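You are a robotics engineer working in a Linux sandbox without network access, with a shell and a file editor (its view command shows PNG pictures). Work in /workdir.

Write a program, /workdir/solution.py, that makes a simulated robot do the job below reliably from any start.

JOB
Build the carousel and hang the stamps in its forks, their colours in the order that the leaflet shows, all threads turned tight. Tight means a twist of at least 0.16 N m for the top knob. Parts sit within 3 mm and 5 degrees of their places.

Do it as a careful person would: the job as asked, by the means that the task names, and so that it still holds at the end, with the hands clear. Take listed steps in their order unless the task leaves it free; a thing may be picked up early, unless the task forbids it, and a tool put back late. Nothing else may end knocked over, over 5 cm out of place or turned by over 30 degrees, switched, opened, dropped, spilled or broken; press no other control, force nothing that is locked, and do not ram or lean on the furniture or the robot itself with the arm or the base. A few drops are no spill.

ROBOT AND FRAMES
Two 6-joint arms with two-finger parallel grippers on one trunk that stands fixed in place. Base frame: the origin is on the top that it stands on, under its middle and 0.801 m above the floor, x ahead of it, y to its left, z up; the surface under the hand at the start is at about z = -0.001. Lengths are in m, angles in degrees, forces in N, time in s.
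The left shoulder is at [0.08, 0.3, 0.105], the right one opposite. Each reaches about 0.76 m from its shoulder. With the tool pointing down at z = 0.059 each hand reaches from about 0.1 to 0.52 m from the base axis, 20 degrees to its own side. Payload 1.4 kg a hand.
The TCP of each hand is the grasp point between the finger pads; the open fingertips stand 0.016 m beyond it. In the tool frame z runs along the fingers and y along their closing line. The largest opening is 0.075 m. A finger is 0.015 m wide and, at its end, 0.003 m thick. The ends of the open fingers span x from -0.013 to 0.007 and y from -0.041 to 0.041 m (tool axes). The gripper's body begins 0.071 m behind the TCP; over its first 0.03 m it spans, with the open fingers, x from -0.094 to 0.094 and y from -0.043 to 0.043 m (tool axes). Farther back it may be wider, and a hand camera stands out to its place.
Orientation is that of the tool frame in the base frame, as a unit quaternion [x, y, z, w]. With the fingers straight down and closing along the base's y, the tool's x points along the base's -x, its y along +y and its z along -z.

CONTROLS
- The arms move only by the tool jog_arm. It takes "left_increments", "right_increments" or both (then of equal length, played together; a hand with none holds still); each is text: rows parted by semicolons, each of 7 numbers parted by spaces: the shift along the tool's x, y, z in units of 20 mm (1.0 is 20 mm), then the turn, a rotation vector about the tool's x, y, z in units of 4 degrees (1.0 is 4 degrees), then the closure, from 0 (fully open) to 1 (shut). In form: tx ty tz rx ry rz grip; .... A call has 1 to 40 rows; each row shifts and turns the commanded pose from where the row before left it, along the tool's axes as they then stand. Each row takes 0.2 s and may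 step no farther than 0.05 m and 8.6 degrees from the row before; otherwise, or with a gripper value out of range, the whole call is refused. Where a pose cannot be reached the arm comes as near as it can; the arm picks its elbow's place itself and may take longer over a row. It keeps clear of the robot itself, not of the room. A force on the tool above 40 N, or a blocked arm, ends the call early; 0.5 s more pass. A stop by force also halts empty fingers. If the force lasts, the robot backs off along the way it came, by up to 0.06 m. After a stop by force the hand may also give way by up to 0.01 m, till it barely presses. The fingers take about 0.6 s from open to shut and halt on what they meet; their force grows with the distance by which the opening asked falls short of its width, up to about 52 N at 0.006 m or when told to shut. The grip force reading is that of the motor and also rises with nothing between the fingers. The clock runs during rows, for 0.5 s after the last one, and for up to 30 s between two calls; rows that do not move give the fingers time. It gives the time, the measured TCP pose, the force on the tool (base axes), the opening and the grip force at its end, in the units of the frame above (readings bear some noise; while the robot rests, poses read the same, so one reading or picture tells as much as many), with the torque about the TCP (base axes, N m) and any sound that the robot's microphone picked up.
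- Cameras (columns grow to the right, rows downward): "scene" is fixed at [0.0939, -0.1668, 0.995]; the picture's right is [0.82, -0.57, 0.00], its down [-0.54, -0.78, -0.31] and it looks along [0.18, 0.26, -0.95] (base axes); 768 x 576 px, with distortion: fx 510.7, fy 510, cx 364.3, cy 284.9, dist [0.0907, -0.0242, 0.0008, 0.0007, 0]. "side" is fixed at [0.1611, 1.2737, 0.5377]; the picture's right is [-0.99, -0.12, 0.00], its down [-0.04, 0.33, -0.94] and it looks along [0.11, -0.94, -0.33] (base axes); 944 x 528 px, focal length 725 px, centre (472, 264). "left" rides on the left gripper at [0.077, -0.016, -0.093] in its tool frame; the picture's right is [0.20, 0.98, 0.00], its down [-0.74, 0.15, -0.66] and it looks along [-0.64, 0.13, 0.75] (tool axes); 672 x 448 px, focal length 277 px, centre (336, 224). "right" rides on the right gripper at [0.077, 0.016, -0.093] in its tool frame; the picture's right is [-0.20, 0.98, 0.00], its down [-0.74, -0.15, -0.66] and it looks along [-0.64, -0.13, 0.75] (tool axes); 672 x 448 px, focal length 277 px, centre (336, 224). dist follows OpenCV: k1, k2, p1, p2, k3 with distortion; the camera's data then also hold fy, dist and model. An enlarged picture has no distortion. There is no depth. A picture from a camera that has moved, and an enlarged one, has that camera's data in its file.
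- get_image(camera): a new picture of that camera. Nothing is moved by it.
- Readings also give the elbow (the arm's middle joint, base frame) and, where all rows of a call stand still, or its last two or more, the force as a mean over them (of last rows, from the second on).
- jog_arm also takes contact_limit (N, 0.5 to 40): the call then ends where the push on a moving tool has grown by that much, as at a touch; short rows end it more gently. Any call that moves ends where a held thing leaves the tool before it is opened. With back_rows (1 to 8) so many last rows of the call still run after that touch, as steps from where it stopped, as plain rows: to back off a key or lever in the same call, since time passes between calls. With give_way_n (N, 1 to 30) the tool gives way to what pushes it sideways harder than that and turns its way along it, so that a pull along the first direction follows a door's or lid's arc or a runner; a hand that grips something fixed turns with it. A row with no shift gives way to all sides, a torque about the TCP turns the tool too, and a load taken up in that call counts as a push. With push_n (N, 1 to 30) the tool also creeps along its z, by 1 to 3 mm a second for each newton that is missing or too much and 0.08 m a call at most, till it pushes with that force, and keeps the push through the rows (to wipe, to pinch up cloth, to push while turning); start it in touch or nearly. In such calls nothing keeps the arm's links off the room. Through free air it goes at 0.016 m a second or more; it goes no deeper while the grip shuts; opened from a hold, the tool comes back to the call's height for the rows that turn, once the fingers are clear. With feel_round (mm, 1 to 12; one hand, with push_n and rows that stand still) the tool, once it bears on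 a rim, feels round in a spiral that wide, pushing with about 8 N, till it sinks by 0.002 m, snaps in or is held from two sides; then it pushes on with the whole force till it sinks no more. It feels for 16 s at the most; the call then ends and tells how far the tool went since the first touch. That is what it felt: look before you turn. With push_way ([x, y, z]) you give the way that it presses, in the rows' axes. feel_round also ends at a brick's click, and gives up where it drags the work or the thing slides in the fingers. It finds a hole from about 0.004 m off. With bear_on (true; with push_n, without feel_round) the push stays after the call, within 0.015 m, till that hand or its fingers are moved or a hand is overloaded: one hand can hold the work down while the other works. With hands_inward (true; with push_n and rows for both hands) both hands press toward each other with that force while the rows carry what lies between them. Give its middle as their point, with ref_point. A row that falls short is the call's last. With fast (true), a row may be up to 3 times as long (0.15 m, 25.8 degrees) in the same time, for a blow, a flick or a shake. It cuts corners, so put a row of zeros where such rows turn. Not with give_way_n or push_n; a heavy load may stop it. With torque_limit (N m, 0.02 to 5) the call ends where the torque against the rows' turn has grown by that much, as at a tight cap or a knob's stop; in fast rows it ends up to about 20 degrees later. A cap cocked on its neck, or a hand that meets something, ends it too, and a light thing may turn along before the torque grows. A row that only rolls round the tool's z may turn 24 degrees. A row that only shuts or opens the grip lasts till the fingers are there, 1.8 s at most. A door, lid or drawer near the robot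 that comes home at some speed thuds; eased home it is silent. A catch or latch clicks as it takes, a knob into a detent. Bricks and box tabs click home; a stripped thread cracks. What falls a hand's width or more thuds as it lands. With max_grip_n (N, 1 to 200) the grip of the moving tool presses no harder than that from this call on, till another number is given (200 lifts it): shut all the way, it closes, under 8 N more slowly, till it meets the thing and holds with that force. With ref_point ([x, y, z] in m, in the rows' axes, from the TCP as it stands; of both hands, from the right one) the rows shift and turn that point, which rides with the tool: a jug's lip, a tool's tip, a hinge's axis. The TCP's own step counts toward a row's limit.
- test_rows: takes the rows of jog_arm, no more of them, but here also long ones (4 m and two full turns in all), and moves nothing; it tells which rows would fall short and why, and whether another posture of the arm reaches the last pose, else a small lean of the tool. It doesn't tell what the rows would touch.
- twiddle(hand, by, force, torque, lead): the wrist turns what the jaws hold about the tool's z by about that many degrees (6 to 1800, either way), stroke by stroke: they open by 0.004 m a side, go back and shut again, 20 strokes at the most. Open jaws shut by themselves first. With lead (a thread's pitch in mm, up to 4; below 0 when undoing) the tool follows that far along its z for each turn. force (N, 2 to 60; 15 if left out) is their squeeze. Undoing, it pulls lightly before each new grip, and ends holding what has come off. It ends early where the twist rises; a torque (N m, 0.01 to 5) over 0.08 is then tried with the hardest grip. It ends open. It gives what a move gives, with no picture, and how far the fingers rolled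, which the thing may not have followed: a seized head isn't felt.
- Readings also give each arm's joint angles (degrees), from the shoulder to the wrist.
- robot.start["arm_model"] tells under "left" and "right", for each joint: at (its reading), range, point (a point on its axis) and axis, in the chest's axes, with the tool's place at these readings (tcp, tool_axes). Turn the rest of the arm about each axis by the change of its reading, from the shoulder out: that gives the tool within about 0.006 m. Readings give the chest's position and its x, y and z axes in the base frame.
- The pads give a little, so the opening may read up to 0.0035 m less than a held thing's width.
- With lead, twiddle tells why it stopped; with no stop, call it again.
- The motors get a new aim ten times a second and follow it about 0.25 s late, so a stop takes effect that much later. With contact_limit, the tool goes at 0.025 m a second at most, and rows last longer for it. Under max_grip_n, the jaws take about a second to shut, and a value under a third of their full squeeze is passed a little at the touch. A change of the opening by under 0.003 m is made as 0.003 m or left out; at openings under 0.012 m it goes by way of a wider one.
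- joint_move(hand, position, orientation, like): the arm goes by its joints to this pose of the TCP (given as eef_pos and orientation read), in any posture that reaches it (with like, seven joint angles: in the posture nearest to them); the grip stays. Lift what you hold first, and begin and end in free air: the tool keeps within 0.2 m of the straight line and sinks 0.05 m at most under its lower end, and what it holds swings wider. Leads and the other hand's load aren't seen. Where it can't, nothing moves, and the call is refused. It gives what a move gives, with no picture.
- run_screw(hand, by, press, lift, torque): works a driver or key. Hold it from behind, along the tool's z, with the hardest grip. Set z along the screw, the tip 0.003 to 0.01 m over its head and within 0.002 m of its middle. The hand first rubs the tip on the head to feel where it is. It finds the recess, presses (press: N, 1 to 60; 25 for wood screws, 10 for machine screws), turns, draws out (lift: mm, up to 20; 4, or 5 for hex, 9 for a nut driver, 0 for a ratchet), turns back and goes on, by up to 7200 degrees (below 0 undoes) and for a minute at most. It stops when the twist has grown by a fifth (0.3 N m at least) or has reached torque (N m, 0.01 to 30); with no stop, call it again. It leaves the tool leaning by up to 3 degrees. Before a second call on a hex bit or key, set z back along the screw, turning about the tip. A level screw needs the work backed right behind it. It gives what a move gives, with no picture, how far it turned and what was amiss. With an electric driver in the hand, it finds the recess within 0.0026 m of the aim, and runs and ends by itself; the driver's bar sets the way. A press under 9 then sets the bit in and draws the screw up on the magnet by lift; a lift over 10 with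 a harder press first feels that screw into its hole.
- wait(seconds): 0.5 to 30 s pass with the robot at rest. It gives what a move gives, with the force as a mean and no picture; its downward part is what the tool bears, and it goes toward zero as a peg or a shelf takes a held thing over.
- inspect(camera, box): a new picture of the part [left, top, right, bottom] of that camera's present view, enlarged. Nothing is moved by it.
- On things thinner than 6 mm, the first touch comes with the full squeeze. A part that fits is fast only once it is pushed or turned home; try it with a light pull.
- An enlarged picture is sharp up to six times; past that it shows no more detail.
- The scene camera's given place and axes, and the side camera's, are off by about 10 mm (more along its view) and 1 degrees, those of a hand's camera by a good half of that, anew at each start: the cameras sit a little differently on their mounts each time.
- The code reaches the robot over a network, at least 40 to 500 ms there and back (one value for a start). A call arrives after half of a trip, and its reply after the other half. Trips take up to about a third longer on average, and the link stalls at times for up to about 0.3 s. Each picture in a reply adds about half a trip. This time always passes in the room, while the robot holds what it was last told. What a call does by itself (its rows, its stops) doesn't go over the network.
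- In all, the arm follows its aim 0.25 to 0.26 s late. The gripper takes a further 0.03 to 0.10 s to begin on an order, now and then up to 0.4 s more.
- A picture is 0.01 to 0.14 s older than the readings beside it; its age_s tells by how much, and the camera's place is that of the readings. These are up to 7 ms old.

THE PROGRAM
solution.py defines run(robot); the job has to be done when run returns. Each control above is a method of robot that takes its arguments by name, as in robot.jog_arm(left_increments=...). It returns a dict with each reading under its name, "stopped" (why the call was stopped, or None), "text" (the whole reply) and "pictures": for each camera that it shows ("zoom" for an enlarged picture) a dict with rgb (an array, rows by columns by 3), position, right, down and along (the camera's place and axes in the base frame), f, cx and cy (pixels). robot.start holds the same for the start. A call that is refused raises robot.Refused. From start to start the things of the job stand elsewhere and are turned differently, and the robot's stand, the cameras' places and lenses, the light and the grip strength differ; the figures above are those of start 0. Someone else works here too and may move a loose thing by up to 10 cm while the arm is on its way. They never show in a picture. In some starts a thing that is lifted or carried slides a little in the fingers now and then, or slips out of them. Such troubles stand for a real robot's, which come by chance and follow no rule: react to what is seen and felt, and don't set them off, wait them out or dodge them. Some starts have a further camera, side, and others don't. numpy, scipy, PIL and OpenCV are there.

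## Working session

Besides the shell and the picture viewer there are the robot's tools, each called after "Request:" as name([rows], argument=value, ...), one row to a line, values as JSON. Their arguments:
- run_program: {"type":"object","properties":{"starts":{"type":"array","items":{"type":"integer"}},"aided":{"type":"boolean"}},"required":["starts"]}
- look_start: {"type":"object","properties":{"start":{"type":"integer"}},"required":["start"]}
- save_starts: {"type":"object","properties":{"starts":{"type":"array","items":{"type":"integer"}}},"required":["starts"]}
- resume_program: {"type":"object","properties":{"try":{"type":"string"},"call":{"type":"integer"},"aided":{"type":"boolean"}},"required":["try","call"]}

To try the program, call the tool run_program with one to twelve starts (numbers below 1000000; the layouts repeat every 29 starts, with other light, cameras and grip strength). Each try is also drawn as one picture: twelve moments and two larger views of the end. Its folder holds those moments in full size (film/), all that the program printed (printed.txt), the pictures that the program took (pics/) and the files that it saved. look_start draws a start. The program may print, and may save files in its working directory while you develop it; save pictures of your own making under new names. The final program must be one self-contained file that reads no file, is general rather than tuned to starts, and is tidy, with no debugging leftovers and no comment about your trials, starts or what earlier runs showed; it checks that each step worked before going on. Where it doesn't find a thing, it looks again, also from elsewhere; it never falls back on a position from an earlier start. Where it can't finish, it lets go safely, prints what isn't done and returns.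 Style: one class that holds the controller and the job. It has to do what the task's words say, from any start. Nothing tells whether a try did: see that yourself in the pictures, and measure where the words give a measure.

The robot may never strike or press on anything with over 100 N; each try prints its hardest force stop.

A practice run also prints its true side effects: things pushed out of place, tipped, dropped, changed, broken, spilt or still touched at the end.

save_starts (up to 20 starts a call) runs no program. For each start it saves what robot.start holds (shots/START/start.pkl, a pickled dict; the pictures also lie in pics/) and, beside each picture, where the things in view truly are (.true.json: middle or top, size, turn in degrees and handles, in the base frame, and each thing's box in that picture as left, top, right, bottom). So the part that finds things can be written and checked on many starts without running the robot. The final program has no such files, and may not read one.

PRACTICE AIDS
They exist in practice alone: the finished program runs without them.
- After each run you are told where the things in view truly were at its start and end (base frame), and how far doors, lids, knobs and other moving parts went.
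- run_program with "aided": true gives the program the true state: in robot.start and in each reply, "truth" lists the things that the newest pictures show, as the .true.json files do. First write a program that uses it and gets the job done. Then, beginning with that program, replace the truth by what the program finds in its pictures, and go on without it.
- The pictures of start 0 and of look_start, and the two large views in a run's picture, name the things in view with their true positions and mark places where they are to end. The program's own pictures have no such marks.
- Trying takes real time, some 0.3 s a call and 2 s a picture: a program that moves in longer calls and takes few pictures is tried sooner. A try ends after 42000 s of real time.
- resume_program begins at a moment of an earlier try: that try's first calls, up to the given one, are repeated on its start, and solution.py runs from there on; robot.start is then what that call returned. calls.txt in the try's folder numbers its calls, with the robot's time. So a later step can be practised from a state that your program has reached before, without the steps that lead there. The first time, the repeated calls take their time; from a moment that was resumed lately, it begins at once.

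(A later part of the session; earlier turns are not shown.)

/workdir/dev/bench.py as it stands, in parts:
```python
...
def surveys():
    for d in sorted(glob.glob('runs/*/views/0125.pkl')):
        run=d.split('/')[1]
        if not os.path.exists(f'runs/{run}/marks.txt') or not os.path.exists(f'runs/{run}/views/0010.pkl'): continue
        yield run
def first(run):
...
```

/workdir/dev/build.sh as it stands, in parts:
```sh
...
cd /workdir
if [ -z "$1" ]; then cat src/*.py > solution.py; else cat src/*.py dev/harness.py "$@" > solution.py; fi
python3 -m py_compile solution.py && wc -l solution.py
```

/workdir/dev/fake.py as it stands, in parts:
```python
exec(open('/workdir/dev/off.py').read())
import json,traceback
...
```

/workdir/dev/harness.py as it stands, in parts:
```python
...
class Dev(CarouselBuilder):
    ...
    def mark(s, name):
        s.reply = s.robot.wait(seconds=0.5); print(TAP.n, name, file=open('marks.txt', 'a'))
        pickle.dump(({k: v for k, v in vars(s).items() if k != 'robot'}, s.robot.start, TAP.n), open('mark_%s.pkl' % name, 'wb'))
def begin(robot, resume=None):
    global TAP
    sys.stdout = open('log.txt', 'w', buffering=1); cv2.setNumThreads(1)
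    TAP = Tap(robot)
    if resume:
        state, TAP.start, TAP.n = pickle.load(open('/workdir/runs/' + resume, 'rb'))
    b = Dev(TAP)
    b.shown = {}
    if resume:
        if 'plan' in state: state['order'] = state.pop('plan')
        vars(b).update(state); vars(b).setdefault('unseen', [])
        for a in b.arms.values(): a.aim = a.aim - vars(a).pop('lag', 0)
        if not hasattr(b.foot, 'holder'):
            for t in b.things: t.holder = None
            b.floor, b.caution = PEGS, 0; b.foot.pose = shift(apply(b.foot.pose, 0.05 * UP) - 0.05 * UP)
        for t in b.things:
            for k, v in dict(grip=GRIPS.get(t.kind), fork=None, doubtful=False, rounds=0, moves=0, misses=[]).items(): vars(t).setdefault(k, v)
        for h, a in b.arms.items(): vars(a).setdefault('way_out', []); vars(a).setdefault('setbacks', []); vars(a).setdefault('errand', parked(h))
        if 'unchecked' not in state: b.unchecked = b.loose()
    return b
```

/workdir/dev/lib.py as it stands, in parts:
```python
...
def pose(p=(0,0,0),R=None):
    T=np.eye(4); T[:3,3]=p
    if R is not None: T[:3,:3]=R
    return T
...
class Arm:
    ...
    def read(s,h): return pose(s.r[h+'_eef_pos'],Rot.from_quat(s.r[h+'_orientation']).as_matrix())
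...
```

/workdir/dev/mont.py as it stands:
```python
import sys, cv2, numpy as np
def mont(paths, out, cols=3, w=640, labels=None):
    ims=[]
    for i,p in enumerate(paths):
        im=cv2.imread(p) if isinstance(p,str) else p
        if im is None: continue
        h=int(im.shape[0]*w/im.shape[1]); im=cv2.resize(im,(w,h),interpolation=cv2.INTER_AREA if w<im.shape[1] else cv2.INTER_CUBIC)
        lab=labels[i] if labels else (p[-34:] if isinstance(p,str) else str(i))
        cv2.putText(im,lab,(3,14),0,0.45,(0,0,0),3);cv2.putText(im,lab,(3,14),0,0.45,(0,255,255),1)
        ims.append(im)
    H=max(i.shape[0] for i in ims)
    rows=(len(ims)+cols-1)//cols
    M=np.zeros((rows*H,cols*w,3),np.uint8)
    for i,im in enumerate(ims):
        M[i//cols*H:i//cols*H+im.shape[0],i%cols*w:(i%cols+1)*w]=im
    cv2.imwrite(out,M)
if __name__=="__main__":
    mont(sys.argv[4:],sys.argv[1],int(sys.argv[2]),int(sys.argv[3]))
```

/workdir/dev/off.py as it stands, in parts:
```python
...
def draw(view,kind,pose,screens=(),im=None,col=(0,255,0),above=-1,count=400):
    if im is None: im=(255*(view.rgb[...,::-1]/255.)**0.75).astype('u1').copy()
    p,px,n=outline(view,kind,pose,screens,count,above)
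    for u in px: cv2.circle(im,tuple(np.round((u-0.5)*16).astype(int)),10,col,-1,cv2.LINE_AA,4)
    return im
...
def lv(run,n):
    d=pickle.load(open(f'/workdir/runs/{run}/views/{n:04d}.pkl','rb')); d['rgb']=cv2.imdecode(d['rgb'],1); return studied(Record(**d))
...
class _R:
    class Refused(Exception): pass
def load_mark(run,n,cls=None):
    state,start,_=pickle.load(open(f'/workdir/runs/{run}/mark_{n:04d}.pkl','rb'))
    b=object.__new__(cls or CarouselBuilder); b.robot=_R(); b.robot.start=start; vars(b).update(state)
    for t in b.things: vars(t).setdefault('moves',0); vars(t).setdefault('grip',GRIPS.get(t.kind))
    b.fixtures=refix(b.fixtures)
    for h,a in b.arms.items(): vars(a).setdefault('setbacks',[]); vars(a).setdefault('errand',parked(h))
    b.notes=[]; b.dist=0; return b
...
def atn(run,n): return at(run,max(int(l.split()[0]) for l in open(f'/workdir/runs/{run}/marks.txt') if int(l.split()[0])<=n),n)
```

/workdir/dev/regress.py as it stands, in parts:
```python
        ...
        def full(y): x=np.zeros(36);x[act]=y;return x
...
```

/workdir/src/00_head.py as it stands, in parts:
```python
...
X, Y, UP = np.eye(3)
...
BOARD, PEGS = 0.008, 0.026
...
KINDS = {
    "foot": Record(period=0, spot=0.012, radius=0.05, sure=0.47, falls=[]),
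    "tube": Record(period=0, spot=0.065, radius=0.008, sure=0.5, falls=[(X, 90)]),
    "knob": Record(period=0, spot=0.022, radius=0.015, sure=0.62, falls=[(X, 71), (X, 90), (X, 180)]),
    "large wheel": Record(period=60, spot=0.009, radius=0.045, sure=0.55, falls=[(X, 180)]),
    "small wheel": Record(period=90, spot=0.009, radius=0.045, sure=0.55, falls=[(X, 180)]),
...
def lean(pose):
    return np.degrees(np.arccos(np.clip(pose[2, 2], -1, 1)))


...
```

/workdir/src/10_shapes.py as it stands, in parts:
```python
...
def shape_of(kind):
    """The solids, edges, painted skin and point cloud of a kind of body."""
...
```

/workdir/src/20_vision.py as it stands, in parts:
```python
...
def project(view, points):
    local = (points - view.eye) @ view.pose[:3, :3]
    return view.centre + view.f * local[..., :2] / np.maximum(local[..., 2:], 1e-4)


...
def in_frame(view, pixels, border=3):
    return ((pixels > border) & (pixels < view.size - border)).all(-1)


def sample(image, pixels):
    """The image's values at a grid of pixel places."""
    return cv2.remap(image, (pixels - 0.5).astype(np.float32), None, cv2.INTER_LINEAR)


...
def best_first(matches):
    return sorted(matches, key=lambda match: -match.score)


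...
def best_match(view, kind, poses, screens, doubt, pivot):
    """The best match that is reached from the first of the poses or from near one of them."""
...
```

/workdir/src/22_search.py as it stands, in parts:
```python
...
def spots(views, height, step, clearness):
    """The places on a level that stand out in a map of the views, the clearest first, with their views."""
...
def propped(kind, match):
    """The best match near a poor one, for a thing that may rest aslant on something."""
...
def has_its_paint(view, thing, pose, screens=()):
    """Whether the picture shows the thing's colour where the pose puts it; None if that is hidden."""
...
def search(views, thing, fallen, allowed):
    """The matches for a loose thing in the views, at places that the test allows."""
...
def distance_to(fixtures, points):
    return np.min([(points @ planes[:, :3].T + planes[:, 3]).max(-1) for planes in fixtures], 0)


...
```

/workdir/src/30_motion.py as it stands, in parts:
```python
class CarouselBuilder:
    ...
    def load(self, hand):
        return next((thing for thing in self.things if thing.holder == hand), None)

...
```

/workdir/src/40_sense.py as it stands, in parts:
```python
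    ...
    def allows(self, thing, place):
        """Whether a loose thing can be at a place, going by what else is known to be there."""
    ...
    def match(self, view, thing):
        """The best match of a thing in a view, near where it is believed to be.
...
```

View /tmp/m.jpg

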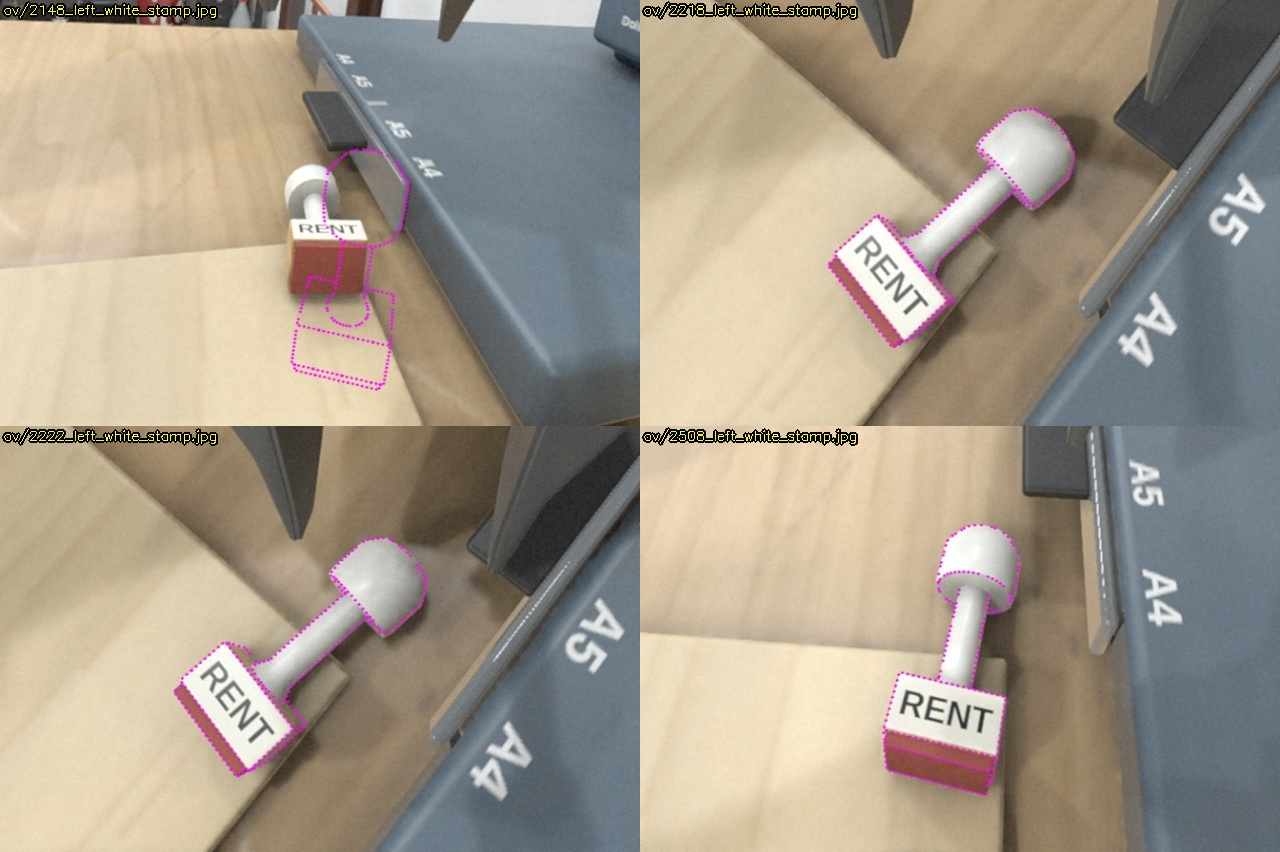

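View /workdir/runs/035_start66/film.png

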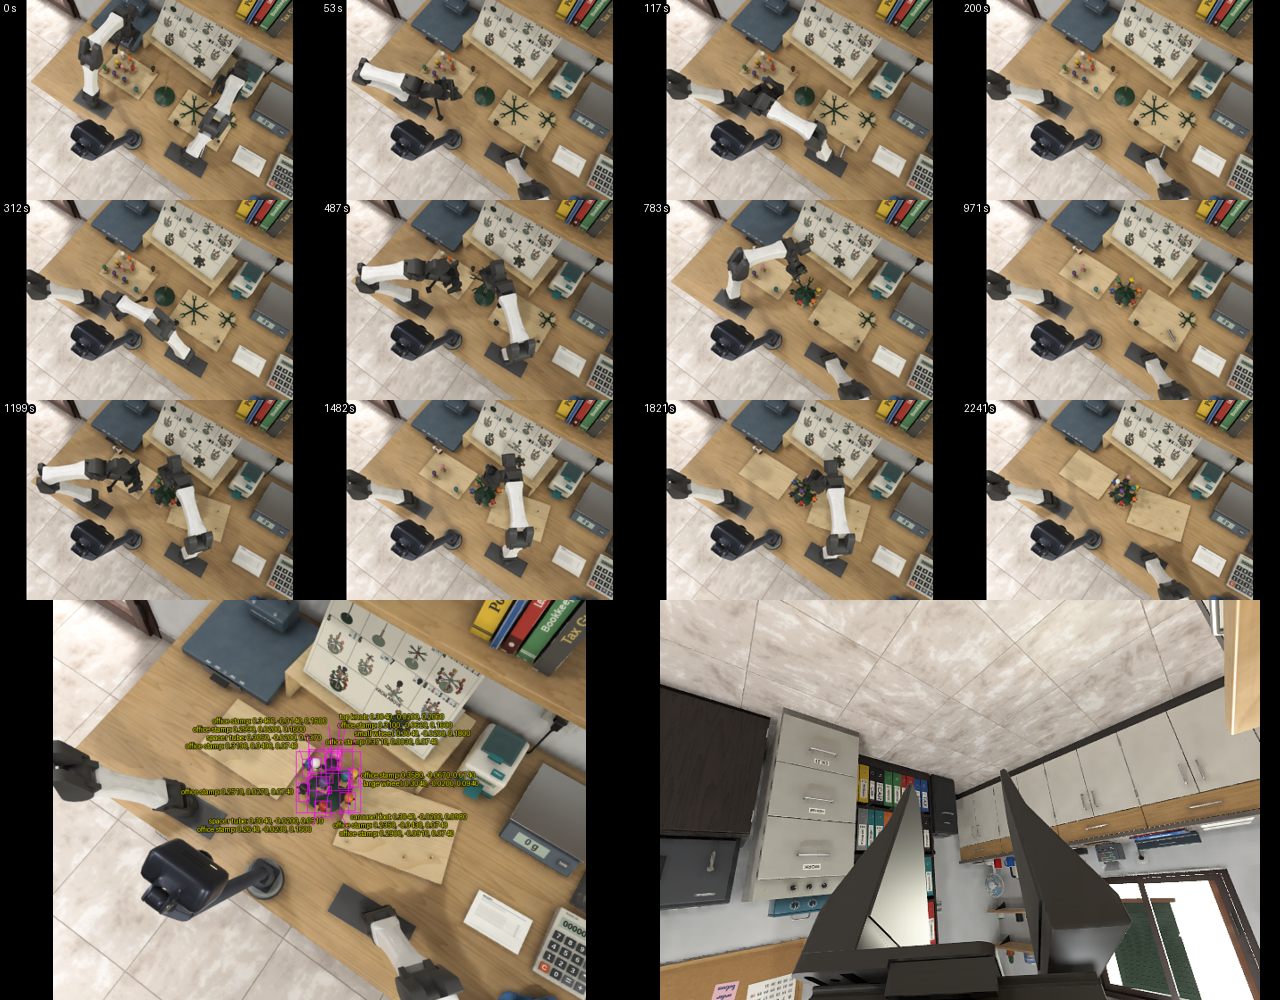

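```bash
cd /workdir && python3 - <<'E'
import re
s=open('dev/off.py').read()
if 'class _U' not in s:
    s=s.replace("def load_mark(run,n,cls=None):\n    state,start,_=pickle.load(open(f'/workdir/runs/{run}/mark_{n:04d}.pkl','rb'))",
"""class _U(pickle.Unpickler):
    def find_class(s,m,n):
        try: return super().find_class(m,n)
        except Exception: return _R.Refused
def load_mark(run,n,cls=None):
    state,start,_=_U(open(f'/workdir/runs/{run}/mark_{n:04d}.pkl','rb')).load()""")
    open('dev/off.py','w').write(s)
s=open('dev/harness.py').read()
s=s.replace("if k != 'robot'}","if k not in ('robot', 'troubles')}")
if 'class _U' not in s:
    s=s.replace("def begin(","""class _U(pickle.Unpickler):
    def find_class(s, m, n):
        try: return super().find_class(m, n)
        except Exception: return RuntimeError
def begin(""").replace("pickle.load(open('/workdir/runs/' + resume, 'rb'))","_U(open('/workdir/runs/' + resume, 'rb')).load(); state.pop('troubles', 0)")
open('dev/harness.py','w').write(s)
E
cat > /tmp/a.py <<'E'
exec(open('/workdir/dev/off.py').read())
run='035_start66'
b=atn(run,2152)
t=[x for x in b.things if x.paint=='white'][0]
t.pose=None
views=[lv(run,n) for n in range(2153,2162)]
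print([ (v.n,v.aim,v.radius) for v in views])
kind=KINDS[t.kind]
for fallen in (False,True):
    step=min(kind.radius/3,0.005)
    leads=spots(views, BOARD / 2 + (0.011 if fallen else kind.spot), step, partial(patches, t.paint, kind.radius / step))
    print(fallen,[(k,(p*1000).round().tolist()[:2], bool(b.allows(t,p)), round(float(distance_to(b.fixtures,p))*1000)) for k,(v,p) in enumerate(leads) if norm(p[:2]-(0.43,0.39))<0.05], sum(b.allows(t,p) for v,p in leads))
    print([(round(m.score,2),(m.pose[:3,3]*1000).round()) for m in search(views,t,fallen,partial(b.allows,t))])
v=min(views,key=lambda v:norm(v.aim[:2]-(0.43,0.39)))
cv2.imwrite('/tmp/m.jpg',v.rgb[...,::-1])
E
python3 /tmp/a.py
```

```text
[(2153, array([ 0.11, -0.46,  0.03]), 0.22), (2154, array([ 0.11, -0.2 ,  0.03]), 0.22), (2155, array([0.11, 0.06, 0.03]), 0.22), (2156, array([0.11, 0.32, 0.03]), 0.22), (2157, array([0.11, 0.58, 0.03]), 0.22), (2158, array([ 0.38, -0.46,  0.03]), 0.22), (2159, array([ 0.38, -0.2 ,  0.03]), 0.22), (2160, array([0.38, 0.06, 0.03]), 0.22), (2161, array([0.38, 0.32, 0.03]), 0.22)]
False [(1, [412.0, 372.0], True, 129), (97, [468.0, 392.0], True, 96), (102, [464.0, 360.0], True, 94), (135, [468.0, 420.0], True, 100)] 113
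[]
True [(0, [434.0, 390.0], True, 128), (3, [426.0, 354.0], True, 112)] 101
[(np.float64(0.48), array([423., 335.,  12.])), (np.float64(0.46), array([418., 334.,  17.])), (np.float64(0.25), array([ 208., -719.,   11.])), (np.float64(0.2), array([ 207., -720.,   12.]))]
```

View /tmp/m.jpg

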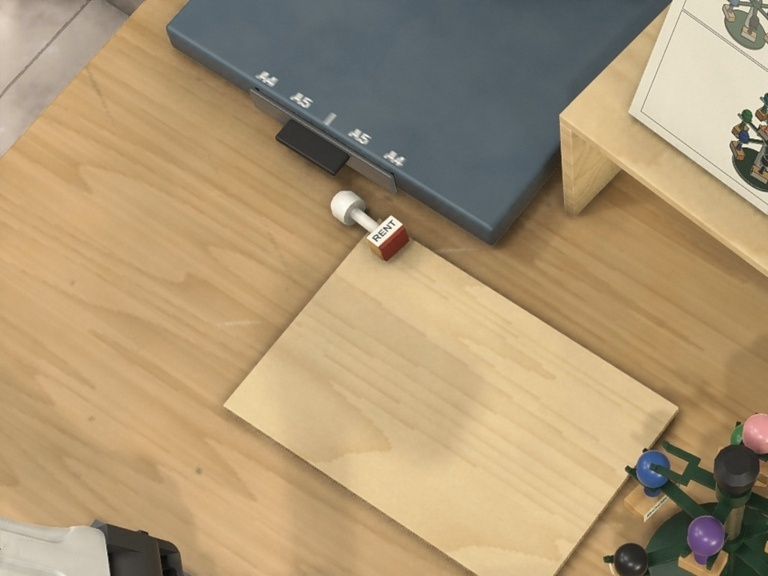

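```bash
cd /workdir && ls shots; cat dev/bench.py; cat > /tmp/a.py <<'E'
import json,glob
for d in sorted(glob.glob('shots/*'),key=lambda s:int(s.split('/')[1])):
    f=glob.glob(d+'/pics/*scene*.true.json')
    if not f: continue
    t=json.load(open(f[0])); t=t if isinstance(t,list) else t.get('things',t)
    print(d,[(x['name'],[round(c*1000) for c in x.get('centre',x.get('top',[0]))][:2]) for x in t if x['name'] not in('office stamp','spacer tube','top knob','large wheel','small wheel')])
E
python3 /tmp/a.py | cut -c1-420 | head -6
```

```text
0
1
10
11
12
13
14
3
4
5
6
7
8
9
exec(open('dev/off.py').read())
cv2.setNumThreads(1)
def surveys():
    for d in sorted(glob.glob('runs/*/views/0125.pkl')):
        run=d.split('/')[1]
        if not os.path.exists(f'runs/{run}/marks.txt') or not os.path.exists(f'runs/{run}/views/0010.pkl'): continue
        yield run
def first(run):
    n=int(open(f'runs/{run}/marks.txt').readline().split()[0]); b=load_mark(run,n); vs={}
    for t in b.things: vars(t).setdefault('misses',[])
    for k in range(60,n):
        f=f'runs/{run}/views/{k:04d}.pkl'
        if os.path.exists(f):
            d=pickle.load(open(f,'rb'))
            if d['camera']=='scene' and d['radius']==0.22 and d['aim'][2]==0.03: vs.setdefault(tuple(d['aim']),k)
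    if run=='034_start68':
        t=[t for t in b.things if t.kind=='tube'][1]; t.pose=shift((0.2225,-0.1645,0.008))
    return b,[lv(run,k) for k in vs.values()]
shots/0 [('carousel foot', [381, 91])]
shots/1 [('carousel foot', [384, 100])]
shots/3 [('carousel foot', [325, 157])]
shots/4 [('carousel foot', [303, -81])]
shots/5 [('carousel foot', [273, 163])]
shots/6 [('carousel foot', [304, 118]), ('postage label printer print button', [535, -234])]
```

```bash
cd /workdir && cat > /tmp/a.py <<'E'
exec(open('/workdir/dev/bench.py').read())
seen={}
for run in surveys(): seen[int(run.split('start')[1])%29]=run
fs=[]
for lay,run in sorted(seen.items()):
    b,vs=first(run)
    xs=np.arange(0.75,-0.05,-0.003); ys=np.arange(0.8,-0.8,-0.003)
    P=np.dstack([*np.meshgrid(ys,xs)[::-1],np.zeros((len(xs),len(ys)))])
    im=np.zeros(P.shape,'u1'); best=np.full(P.shape[:2],9.)
    for v in vs:
        px=project(v,P); d=norm(P-v.aim,axis=2); m=in_frame(v,px)&(d<best); im[m]=sample(v.rgb,px)[m]; best[m]=d[m]
    im=im[...,::-1].copy()
    ins=(distance_to(b.fixtures,P+0.02*UP)<0).astype('u1')
    cv2.drawContours(im,cv2.findContours(ins,cv2.RETR_LIST,cv2.CHAIN_APPROX_NONE)[0],-1,(0,0,255),1)
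    f=f'/tmp/o{lay:02d}.jpg'; cv2.imwrite(f,im); fs.append(f)
mont('/tmp/m.jpg',3,533,fs) if 0 else os.system('python3 dev/mont.py /tmp/m.jpg 3 533 '+' '.join(fs))
print(seen)
E
python3 /tmp/a.py
```

```text
{11: '022_start40', 6: '035_start64', 5: '035_start92', 9: '034_start67', 10: '035_start68', 7: '022_start36', 8: '035_start66', 4: '022_start62', 0: '034_start58', 1: '034_start59', 3: '029_start32', 13: '029_start42', 14: '029_start43', 12: '035_start70'}
```

View /tmp/m.jpg

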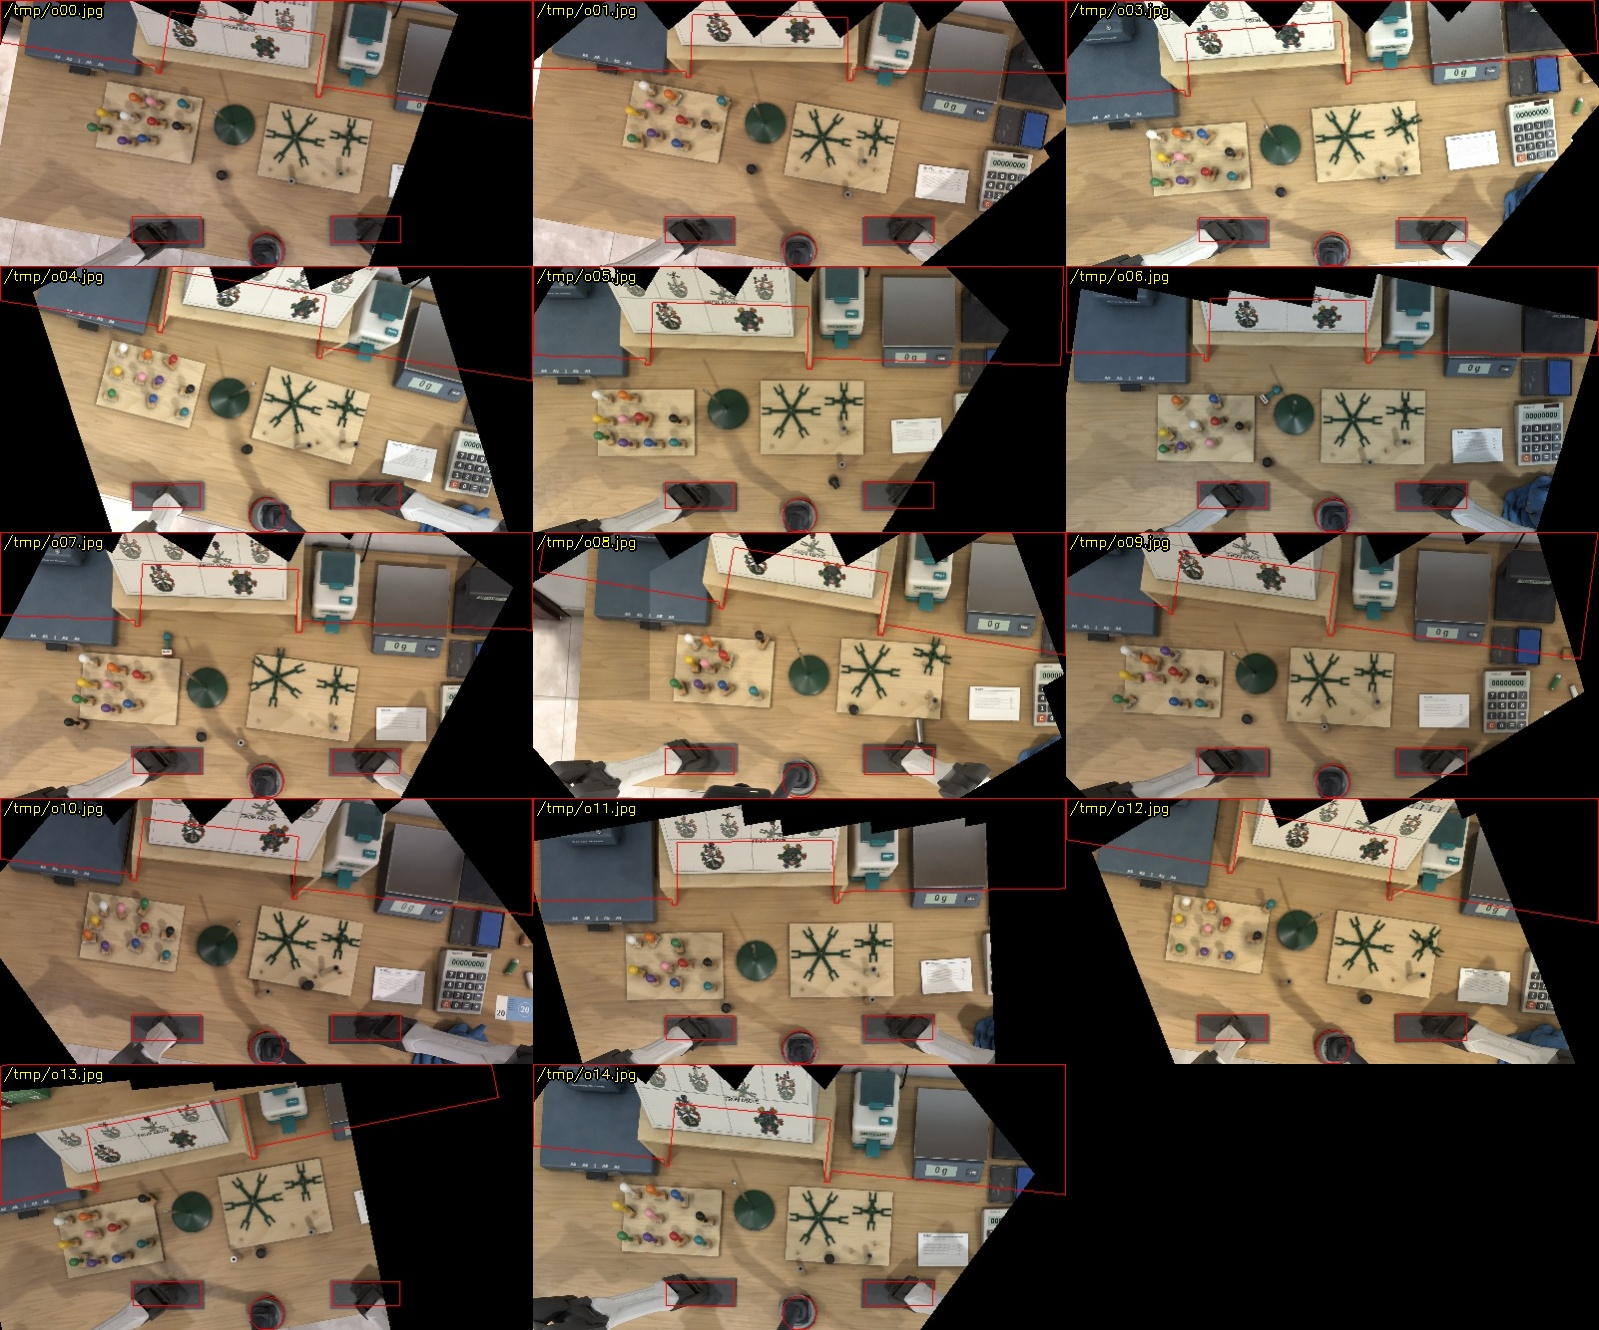

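```bash
cd /workdir && cat > /tmp/a.py <<'E'
import re,glob,numpy as np
out=[]
for d in sorted(glob.glob('runs/0[23]*_start*')):
    try:
        rep={int(l.split()[0]):l for l in open(d+'/replies.txt') if ' jog_arm ' in l[:20]}
        st=[l.split() for l in open(d+'/match.txt') if ' steer ' in l]
    except Exception: continue
    for s in st:
        n,k=int(s[0]),int(s[2])
        fs=[]
        for i in range(n-k+1,n+1):
            if i in rep:
                h='left' if 'left_incr' in rep[i] else 'right'
                fs.append(np.linalg.norm(eval(re.search(h+r'_contact_force: (\[.*?\])',rep[i])[1])))
        if fs: out.append((max(fs),d[5:],n,np.round(fs).tolist(),' '.join(s[3:6])))
a=np.array([o[0] for o in out]); print(len(a),np.percentile(a,(50,90,99,99.5,99.9)))
for o in sorted(out)[::-1][:28]: print(o[1:])
E
python3 /tmp/a.py; dev/R 035_start64 300 480 | head -40;  ls runs/035_start64/ov | awk -F_ '$1>300 && $1<700' | tr '\n' ' '
```

```text
2365 [ 3.75366488  6.41030416 10.71133213 12.26198314 31.96912895]
('035_start66', 2302, [28.0, 31.0, 39.0, 12.0], '[ -9.8 2.8')
('035_start66', 2226, [26.0, 32.0, 35.0, 6.0], '[ -3.3 5.7')
('035_start66', 2380, [32.0, 33.0, 8.0], '[ -6.2 -1.')
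('034_start68', 377, [18.0, 23.0, 26.0, 30.0], '[ 2. -2.')
('029_start42', 611, [14.0, 13.0, 24.0, 25.0], '[ 4.8 0.1')
('035_start66', 414, [14.0, 17.0, 22.0, 23.0], '[ 0.9 0.5')
('029_start43', 1306, [13.0, 16.0, 15.0, 18.0], '[ 2.4 4.9')
('029_start32', 647, [8.0, 11.0, 16.0, 15.0], '[-2. 2.3 -5.8')
('034_start68', 1161, [10.0, 11.0, 14.0, 16.0], '[ 0.3 4.7')
('035_start66', 877, [5.0, 14.0, 14.0, 16.0], '[-0.6 -0.5 -0.6')
('034_start68', 1084, [10.0, 9.0, 14.0, 14.0], '[ 0.7 4.')
('035_start64', 169, [12.0], '[-0.1 0.4 0.5')
('029_start43', 1231, [12.0], '[ 1.1 0.8')
('035_start68', 1308, [12.0, 3.0, 6.0], '[-0.7 0.8 -0.9')
('022_start35', 179, [9.0, 12.0], '[-0.4 -1.1 -1.')
('029_start43', 1381, [12.0, 4.0, 6.0, 8.0], '[-0. -0.2 0.1')
('035_start92', 1773, [11.0, 11.0, 10.0, 12.0], '[ 3.9 -1.5')
('034_start58', 1144, [12.0, 4.0], '[-0.1 0. -0.1')
('029_start32', 700, [11.0, 9.0, 5.0], '[ 0.5 0.4')
('029_start32', 705, [5.0, 10.0, 11.0, 9.0], '[-0.5 2.3 -2.3')
('022_start40', 889, [5.0, 11.0], '[ 0.2 -0.4')
('029_start32', 762, [10.0, 2.0, 11.0, 11.0], '[-0.2 0.8 -1.')
('029_start32', 757, [11.0, 5.0], '[ 0.3 0.7')
('029_start29', 577, [11.0, 8.0], '[-0.1 0.4 1.')
('035_start92', 1103, [11.0, 8.0, 4.0, 2.0], '[ 0.1 -0.4')
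('029_start32', 1308, [11.0], '[ 0.6 -0.6')
('029_start43', 638, [11.0, 8.0, 5.0], '[-0.5 0.6 0.3')
('035_start70', 1431, [11.0], '[-0.6 -0.4 0.')
[300 t356 c41] down 59 True [0.4, 1.5, 1.7, 2.3, 2.3, 2.2, 2.4, 3.0, 3.1, 4.6]
[303 t360 c41] onrod [0.7]
[304 t362 c42] PICK large wheel left cost 3.7 grip 14/16 pick -60/42 place -36/42 [284. -55. 26.] [303. 116. 120.] 0
[310 t376 c42] see large wheel [0.8] [0.5 -2.5 1.8 -0.1 0.1 0.]
[312 t380 c43] see large wheel [0.8] [-0.2 -0.5 -0.5 0. 0. -0.]
[316 t386 c43] see large wheel [0.74] [0.7 -0. -0.1 -0.2 0. 0.]
[318 t388 c43] SOUND inject SLIP lar [286, -60, 43]
Looking again: the large wheel slipped out of the fingers.
[391 t420 c52] PICK large wheel right cost 27.9 grip 14/16 pick 60/35 place -20/35 [283. -59. 16.] [340. -420. 26.] 0
[395 t445 c53] see large wheel [0.23] [0. 0. 0. 0. 0. 0.]
Looking again: the large wheel is not where it was.
[471 t473 c61] PICK large wheel right cost 28.3 grip 14/16 pick -0/35 place -20/35 [281. -56. 17.] [340. -420. 26.] 0
[475 t500 c62] see large wheel [0.25] [0. 0. 0. 0. 0. 0.]
Looking again: the large wheel is not where it was.
0303_left_tube.jpg 0310_left_large_wheel.jpg 0312_left_large_wheel.jpg 0316_left_large_wheel.jpg 0325_scene_carousel.jpg 0395_right_large_wheel.jpg 0399_scene_carousel.jpg 0475_right_large_wheel.jpg 0479_scene_carousel.jpg 0611_scene_carousel.jpg 
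```

```bash
cd /workdir && grep -n "large wheel" runs/035_start64/log.txt | head -40 | cut -c1-170;  cat > /tmp/a.py <<'E'
exec(open('/workdir/dev/off.py').read())
run='035_start64'
fs=[]
for n in range(326,392):
    if os.path.exists(f'runs/{run}/views/{n:04d}.pkl'):
        v=lv(run,n)
        if v.radius<0.2 and norm(v.aim[:2]-(0.283,-0.059))<0.03: print(n,v.aim,v.radius); cv2.imwrite(f'/tmp/v{n}.jpg',v.rgb[...,::-1]); fs.append(f'/tmp/v{n}.jpg')
os.system(f'python3 dev/mont.py /tmp/m.jpg 3 533 {fs[0]} runs/{run}/ov/0395* runs/{run}/ov/0475*')
E
python3 /tmp/a.py
```

```text
12:[146 t156 c25] find large wheel True (array([286.31, -58.55,  14.3 ]), 0)
39:[304 t362 c42] PICK large wheel left cost 3.7 grip 14/16 pick -60/42 place -36/42 [284. -55.  26.] [303. 116. 120.] 0
40:[310 t376 c42]  see large wheel [0.8] [ 0.5 -2.5  1.8 -0.1  0.1  0. ]
41:[312 t380 c43]  see large wheel [0.8] [-0.2 -0.5 -0.5  0.   0.  -0. ]
42:[316 t386 c43]  see large wheel [0.74] [ 0.7 -0.  -0.1 -0.2  0.   0. ]
44:Looking again: the large wheel slipped out of the fingers.
55:[346 t401 c48] find large wheel True (array([284.25, -56.25,  15.48]), 180)
59:[391 t420 c52] PICK large wheel right cost 27.9 grip 14/16 pick 60/35 place -20/35 [283. -59.  16.] [ 340. -420.   26.] 0
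60:[395 t445 c53]  see large wheel [0.23] [0. 0. 0. 0. 0. 0.]
61:Looking again: the large wheel is not where it was.
72:[420 t454 c57] find large wheel True (array([284.22, -56.23,  15.64]), 180)
76:[471 t473 c61] PICK large wheel right cost 28.3 grip 14/16 pick -0/35 place -20/35 [281. -56.  17.] [ 340. -420.   26.] 0
77:[475 t500 c62]  see large wheel [0.25] [0. 0. 0. 0. 0. 0.]
78:Looking again: the large wheel is not where it was.
89:[499 t510 c66] find large wheel False False
93:[516 t533 c67] find large wheel False False
94:[524 t545 c68] find large wheel False False
95:[530 t549 c68] find large wheel False False
96:[536 t553 c68] find large wheel False False
97:[542 t558 c69] find large wheel False False
98:[551 t574 c69] find large wheel False False
99:[557 t578 c69] find large wheel False False
100:[563 t582 c70] find large wheel False False
101:[569 t586 c70] find large wheel False False
102:Looking again: a large wheel is nowhere to be seen.
113:[631 t611 c75] find large wheel False False
117:[648 t634 c76] find large wheel False False
118:[656 t646 c77] find large wheel False False
119:[662 t650 c77] find large wheel False False
120:[668 t654 c77] find large wheel False False
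121:[674 t659 c77] find large wheel False False
122:[683 t674 c78] find large wheel False False
123:[689 t679 c78] find large wheel False False
124:[695 t683 c78] find large wheel False False
125:[702 t687 c80] find large wheel True (array([283.59, -54.38,  30.09]), 10)
126:[739 t692 c81] PICK large wheel right cost 5.1 grip 14/16 pick 50/42 place 74/42 [280. -56.  41.] [302. 116. 120.] 0
127:[743 t708 c81]  see large wheel [0.74] [-0.3  1.2  1.8  0.2 -0.2  0.3]
128:[745 t711 c82]  see large wheel [0.77] [ 0.3  0.2 -0.6 -0.  -0.2 -0.3]
129:[751 t719 c82]  see large wheel [0.74] [-0.   0.4  0.1  0.1  0.1  0.1]
298:[1634 t1976 c194]  turn large wheel -51
346 [ 0.29 -0.06  0.02] 0.1340723933101609
```

View /tmp/m.jpg

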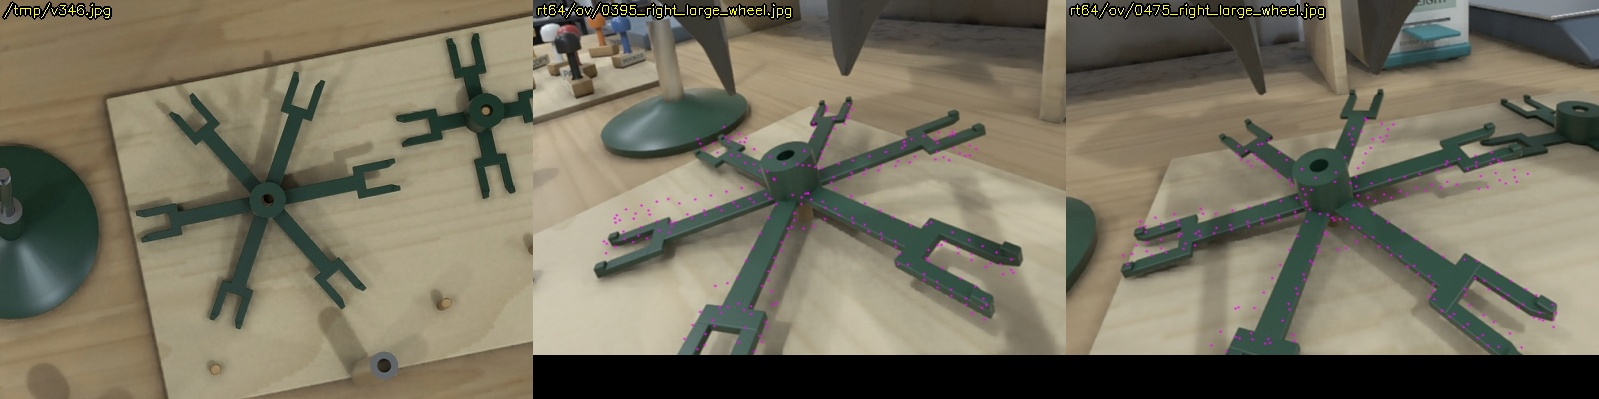

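```bash
cd /workdir && cat > /tmp/a.py <<'E'
exec(open('/workdir/dev/off.py').read())
def t(run,n,name):
    b=atn(run,n); th=[x for x in b.things if x.name==name][0]; v=lv(run,n)
    print(run,n,name,v.aim,v.radius)
    ms=[]
    for f in (False,True):
        r=search([v],th,f,lambda p:norm((p-v.aim)[:2])<0.05); ms+=r
        print(f,[(round(float(m.score),2),round(lean(m.pose)),(m.pose[:3,3]*1000).round()) for m in best_first(r)[:3]])
    for m in best_first(ms)[:5]:
        t0=time.time(); p=propped(th.kind,m); print(' propped',round(lean(m.pose)),round(p.score,2),round(lean(p.pose)),(p.pose[:3,3]*1000).round(),has_its_paint(v,th,p.pose),round(time.time()-t0,1))
t('035_start64',346,'large wheel')
t('035_start66',2163,'white stamp')
E
python3 /tmp/a.py; dev/R 035_start66 1580 1700 | head -30;  grep "small wheel" runs/035_start66/log.txt | head -20 | cut -c1-150
```

```text
035_start64 346 large wheel [ 0.29 -0.06  0.02] 0.1340723933101609
False [(0.49, 0, array([286., -59.,   7.])), (0.23, 0, array([287., -58.,   5.]))]
True [(0.58, 180, array([284., -56.,  25.])), (0.19, 180, array([285., -58.,  24.]))]
 propped 180 0.89 171 [284. -56.  25.] True 0.4
 propped 0 0.88 11 [285. -57.  20.] True 0.4
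 propped 0 0.89 10 [284. -56.  22.] True 0.4
 propped 180 0.9 171 [284. -56.  25.] True 0.4
035_start66 2163 white stamp [0.43 0.37 0.01] 0.0823018464888709
False []
True [(0.31, 93, array([419., 334.,  16.])), (0.26, 93, array([425., 333.,  16.]))]
 propped 93 0.46 97 [419. 332.  22.] True 0.1
 propped 93 0.45 96 [420. 332.  21.] True 0.1
[1584 t1084 c178] down 109 True [0.1, -0.5, -1.2, -1.9, -0.7, 0.8, 1.4]
[1588 t1088 c178] onrod [0.94, 0.83]
[1589 t1090 c179] PICK small wheel right cost 0.8 grip 14/16 pick 10/35 place 17/35 [372. -398. 26.] [318. -31. 178.] 0
[1595 t1101 c179] see small wheel [0.16] [0. 0. 0. 0. 0. 0.]
Looking again: the small wheel is not where it was.
[1598 t1108 c181] turn large wheel 0
[1610 t1108 c186] find white stamp False False
[1653 t1119 c195] PICK knob right cost 8.1 grip 23/16 pick 7/40 place -83/35 [163. -148. 21.] [300. -224. 10.] 0
[1658 t1139 c195] see knob [0.72] [0.2 -0.4 -0.8 -0.1 0.1 0.3]
[1660 t1141 c195] see knob [0.87] [-0.6 0.7 0.3 0.1 0.4 -0.2]
[1667 t1148 c195] see knob [0.79] [0.6 0.6 -0.2 0.5 0.2 -0.1]
[1667 t1148 c195] PUT DOWN knob [300. -224. 10.] 15
[1670 t1153 c195] see knob [0.88] [0.3 0.2 0.4 -0.4 -0.3 -0.1]
[1679 t1163 c196] see knob [0.87] [-0.2 -1.9 -0.9 0.1 0.1 0.]
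[1680 t1164 c196] PICK small wheel right cost 3.7 grip 14/16 pick -30/35 place 61/35 [401. -350. 26.] [318. -28. 177.] 0
[1683 t1169 c197] see small wheel [0.78] [-0.4 0. 2.1 -0.1 -0. 0.1]
[1686 t1172 c197] see small wheel [0.77] [0.1 1. 0. -0.1 0.1 -0.]
[1690 t1177 c198] see small wheel [0.71] [-0.2 -1.3 -0.1 0.1 -0.3 -0.1]
[1697 t1192 c199] rod [-1.9 0.1 223.7] lean 0.8 [0.76, 0.78, 0.63, 0.66]
[151 t145 c26] find small wheel True (array([ 375.08, -397.16,   14.2 ]), 0)
[447 t228 c59] find small wheel True (array([ 374.88, -397.22,   14.55]), 0)
[1068 t546 c110] find small wheel True (array([ 374.88, -397.24,   14.51]), 0)
[1380 t920 c153] find small wheel True (array([ 374.87, -397.23,   14.52]), 0)
[1589 t1090 c179] PICK small wheel right cost 0.8 grip 14/16 pick 10/35 place 17/35 [ 372. -398.   26.] [318. -31. 178.] 0
[1595 t1101 c179]  see small wheel [0.16] [0. 0. 0. 0. 0. 0.]
Looking again: the small wheel is not where it was.
[1614 t1108 c188] find small wheel True (array([ 403.8 , -351.43,   14.47]), 0)
[1680 t1164 c196] PICK small wheel right cost 3.7 grip 14/16 pick -30/35 place 61/35 [ 401. -350.   26.] [318. -28. 177.] 0
[1683 t1169 c197]  see small wheel [0.78] [-0.4  0.   2.1 -0.1 -0.   0.1]
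[1686 t1172 c197]  see small wheel [0.77] [ 0.1  1.   0.  -0.1  0.1 -0. ]
[1690 t1177 c198]  see small wheel [0.71] [-0.2 -1.3 -0.1  0.1 -0.3 -0.1]
[2151 t1850 c275]  turn small wheel 0
[2231 t1919 c296]  turn small wheel 0
[2307 t1982 c313]  turn small wheel 0
[2385 t2051 c335]  turn small wheel 0
[2458 t2114 c355]  turn small wheel 0
[2522 t2171 c375]  turn small wheel 0
[2568 t2232 c389]  turn small wheel 0
```

```bash
cd /workdir && cat > /tmp/a.py <<'E'
exec(open('/workdir/dev/off.py').read())
run,n='035_start66',2163
b=atn(run,n); th=[x for x in b.things if x.name=='white stamp'][0]; v=lv(run,n)
m=best_first(search([v],th,True,lambda p:True))[0]; p=propped(th.kind,m)
b2=atn(run,2204); true=[x for x in b2.things if x.name=='white stamp'][0].pose
print(true.round(3),lean(true))
q=best_match(v,th.kind,[true],(),[0.004]*3+[4]*3,shape_of(th.kind).middle); print(q.score,q.pose.round(3))
for k,x in enumerate((m,p,q)): cv2.imwrite(f'/tmp/v{k}.jpg',draw(v,th.kind,x.pose)[140:440,200:560])
os.system('python3 dev/mont.py /tmp/m.jpg 3 533 /tmp/v0.jpg /tmp/v1.jpg /tmp/v2.jpg')
E
python3 /tmp/a.py
```

```text
[[-0.98  0.02  0.2   0.42]
 [ 0.2   0.13  0.97  0.33]
 [-0.01  0.99 -0.13  0.02]
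 [ 0.    0.    0.    1.  ]] 97.38890511928909
0.7185908686133552 [[-0.98  0.03  0.21  0.42]
 [ 0.21  0.14  0.97  0.33]
 [-0.    0.99 -0.14  0.02]
 [ 0.    0.    0.    1.  ]]
```

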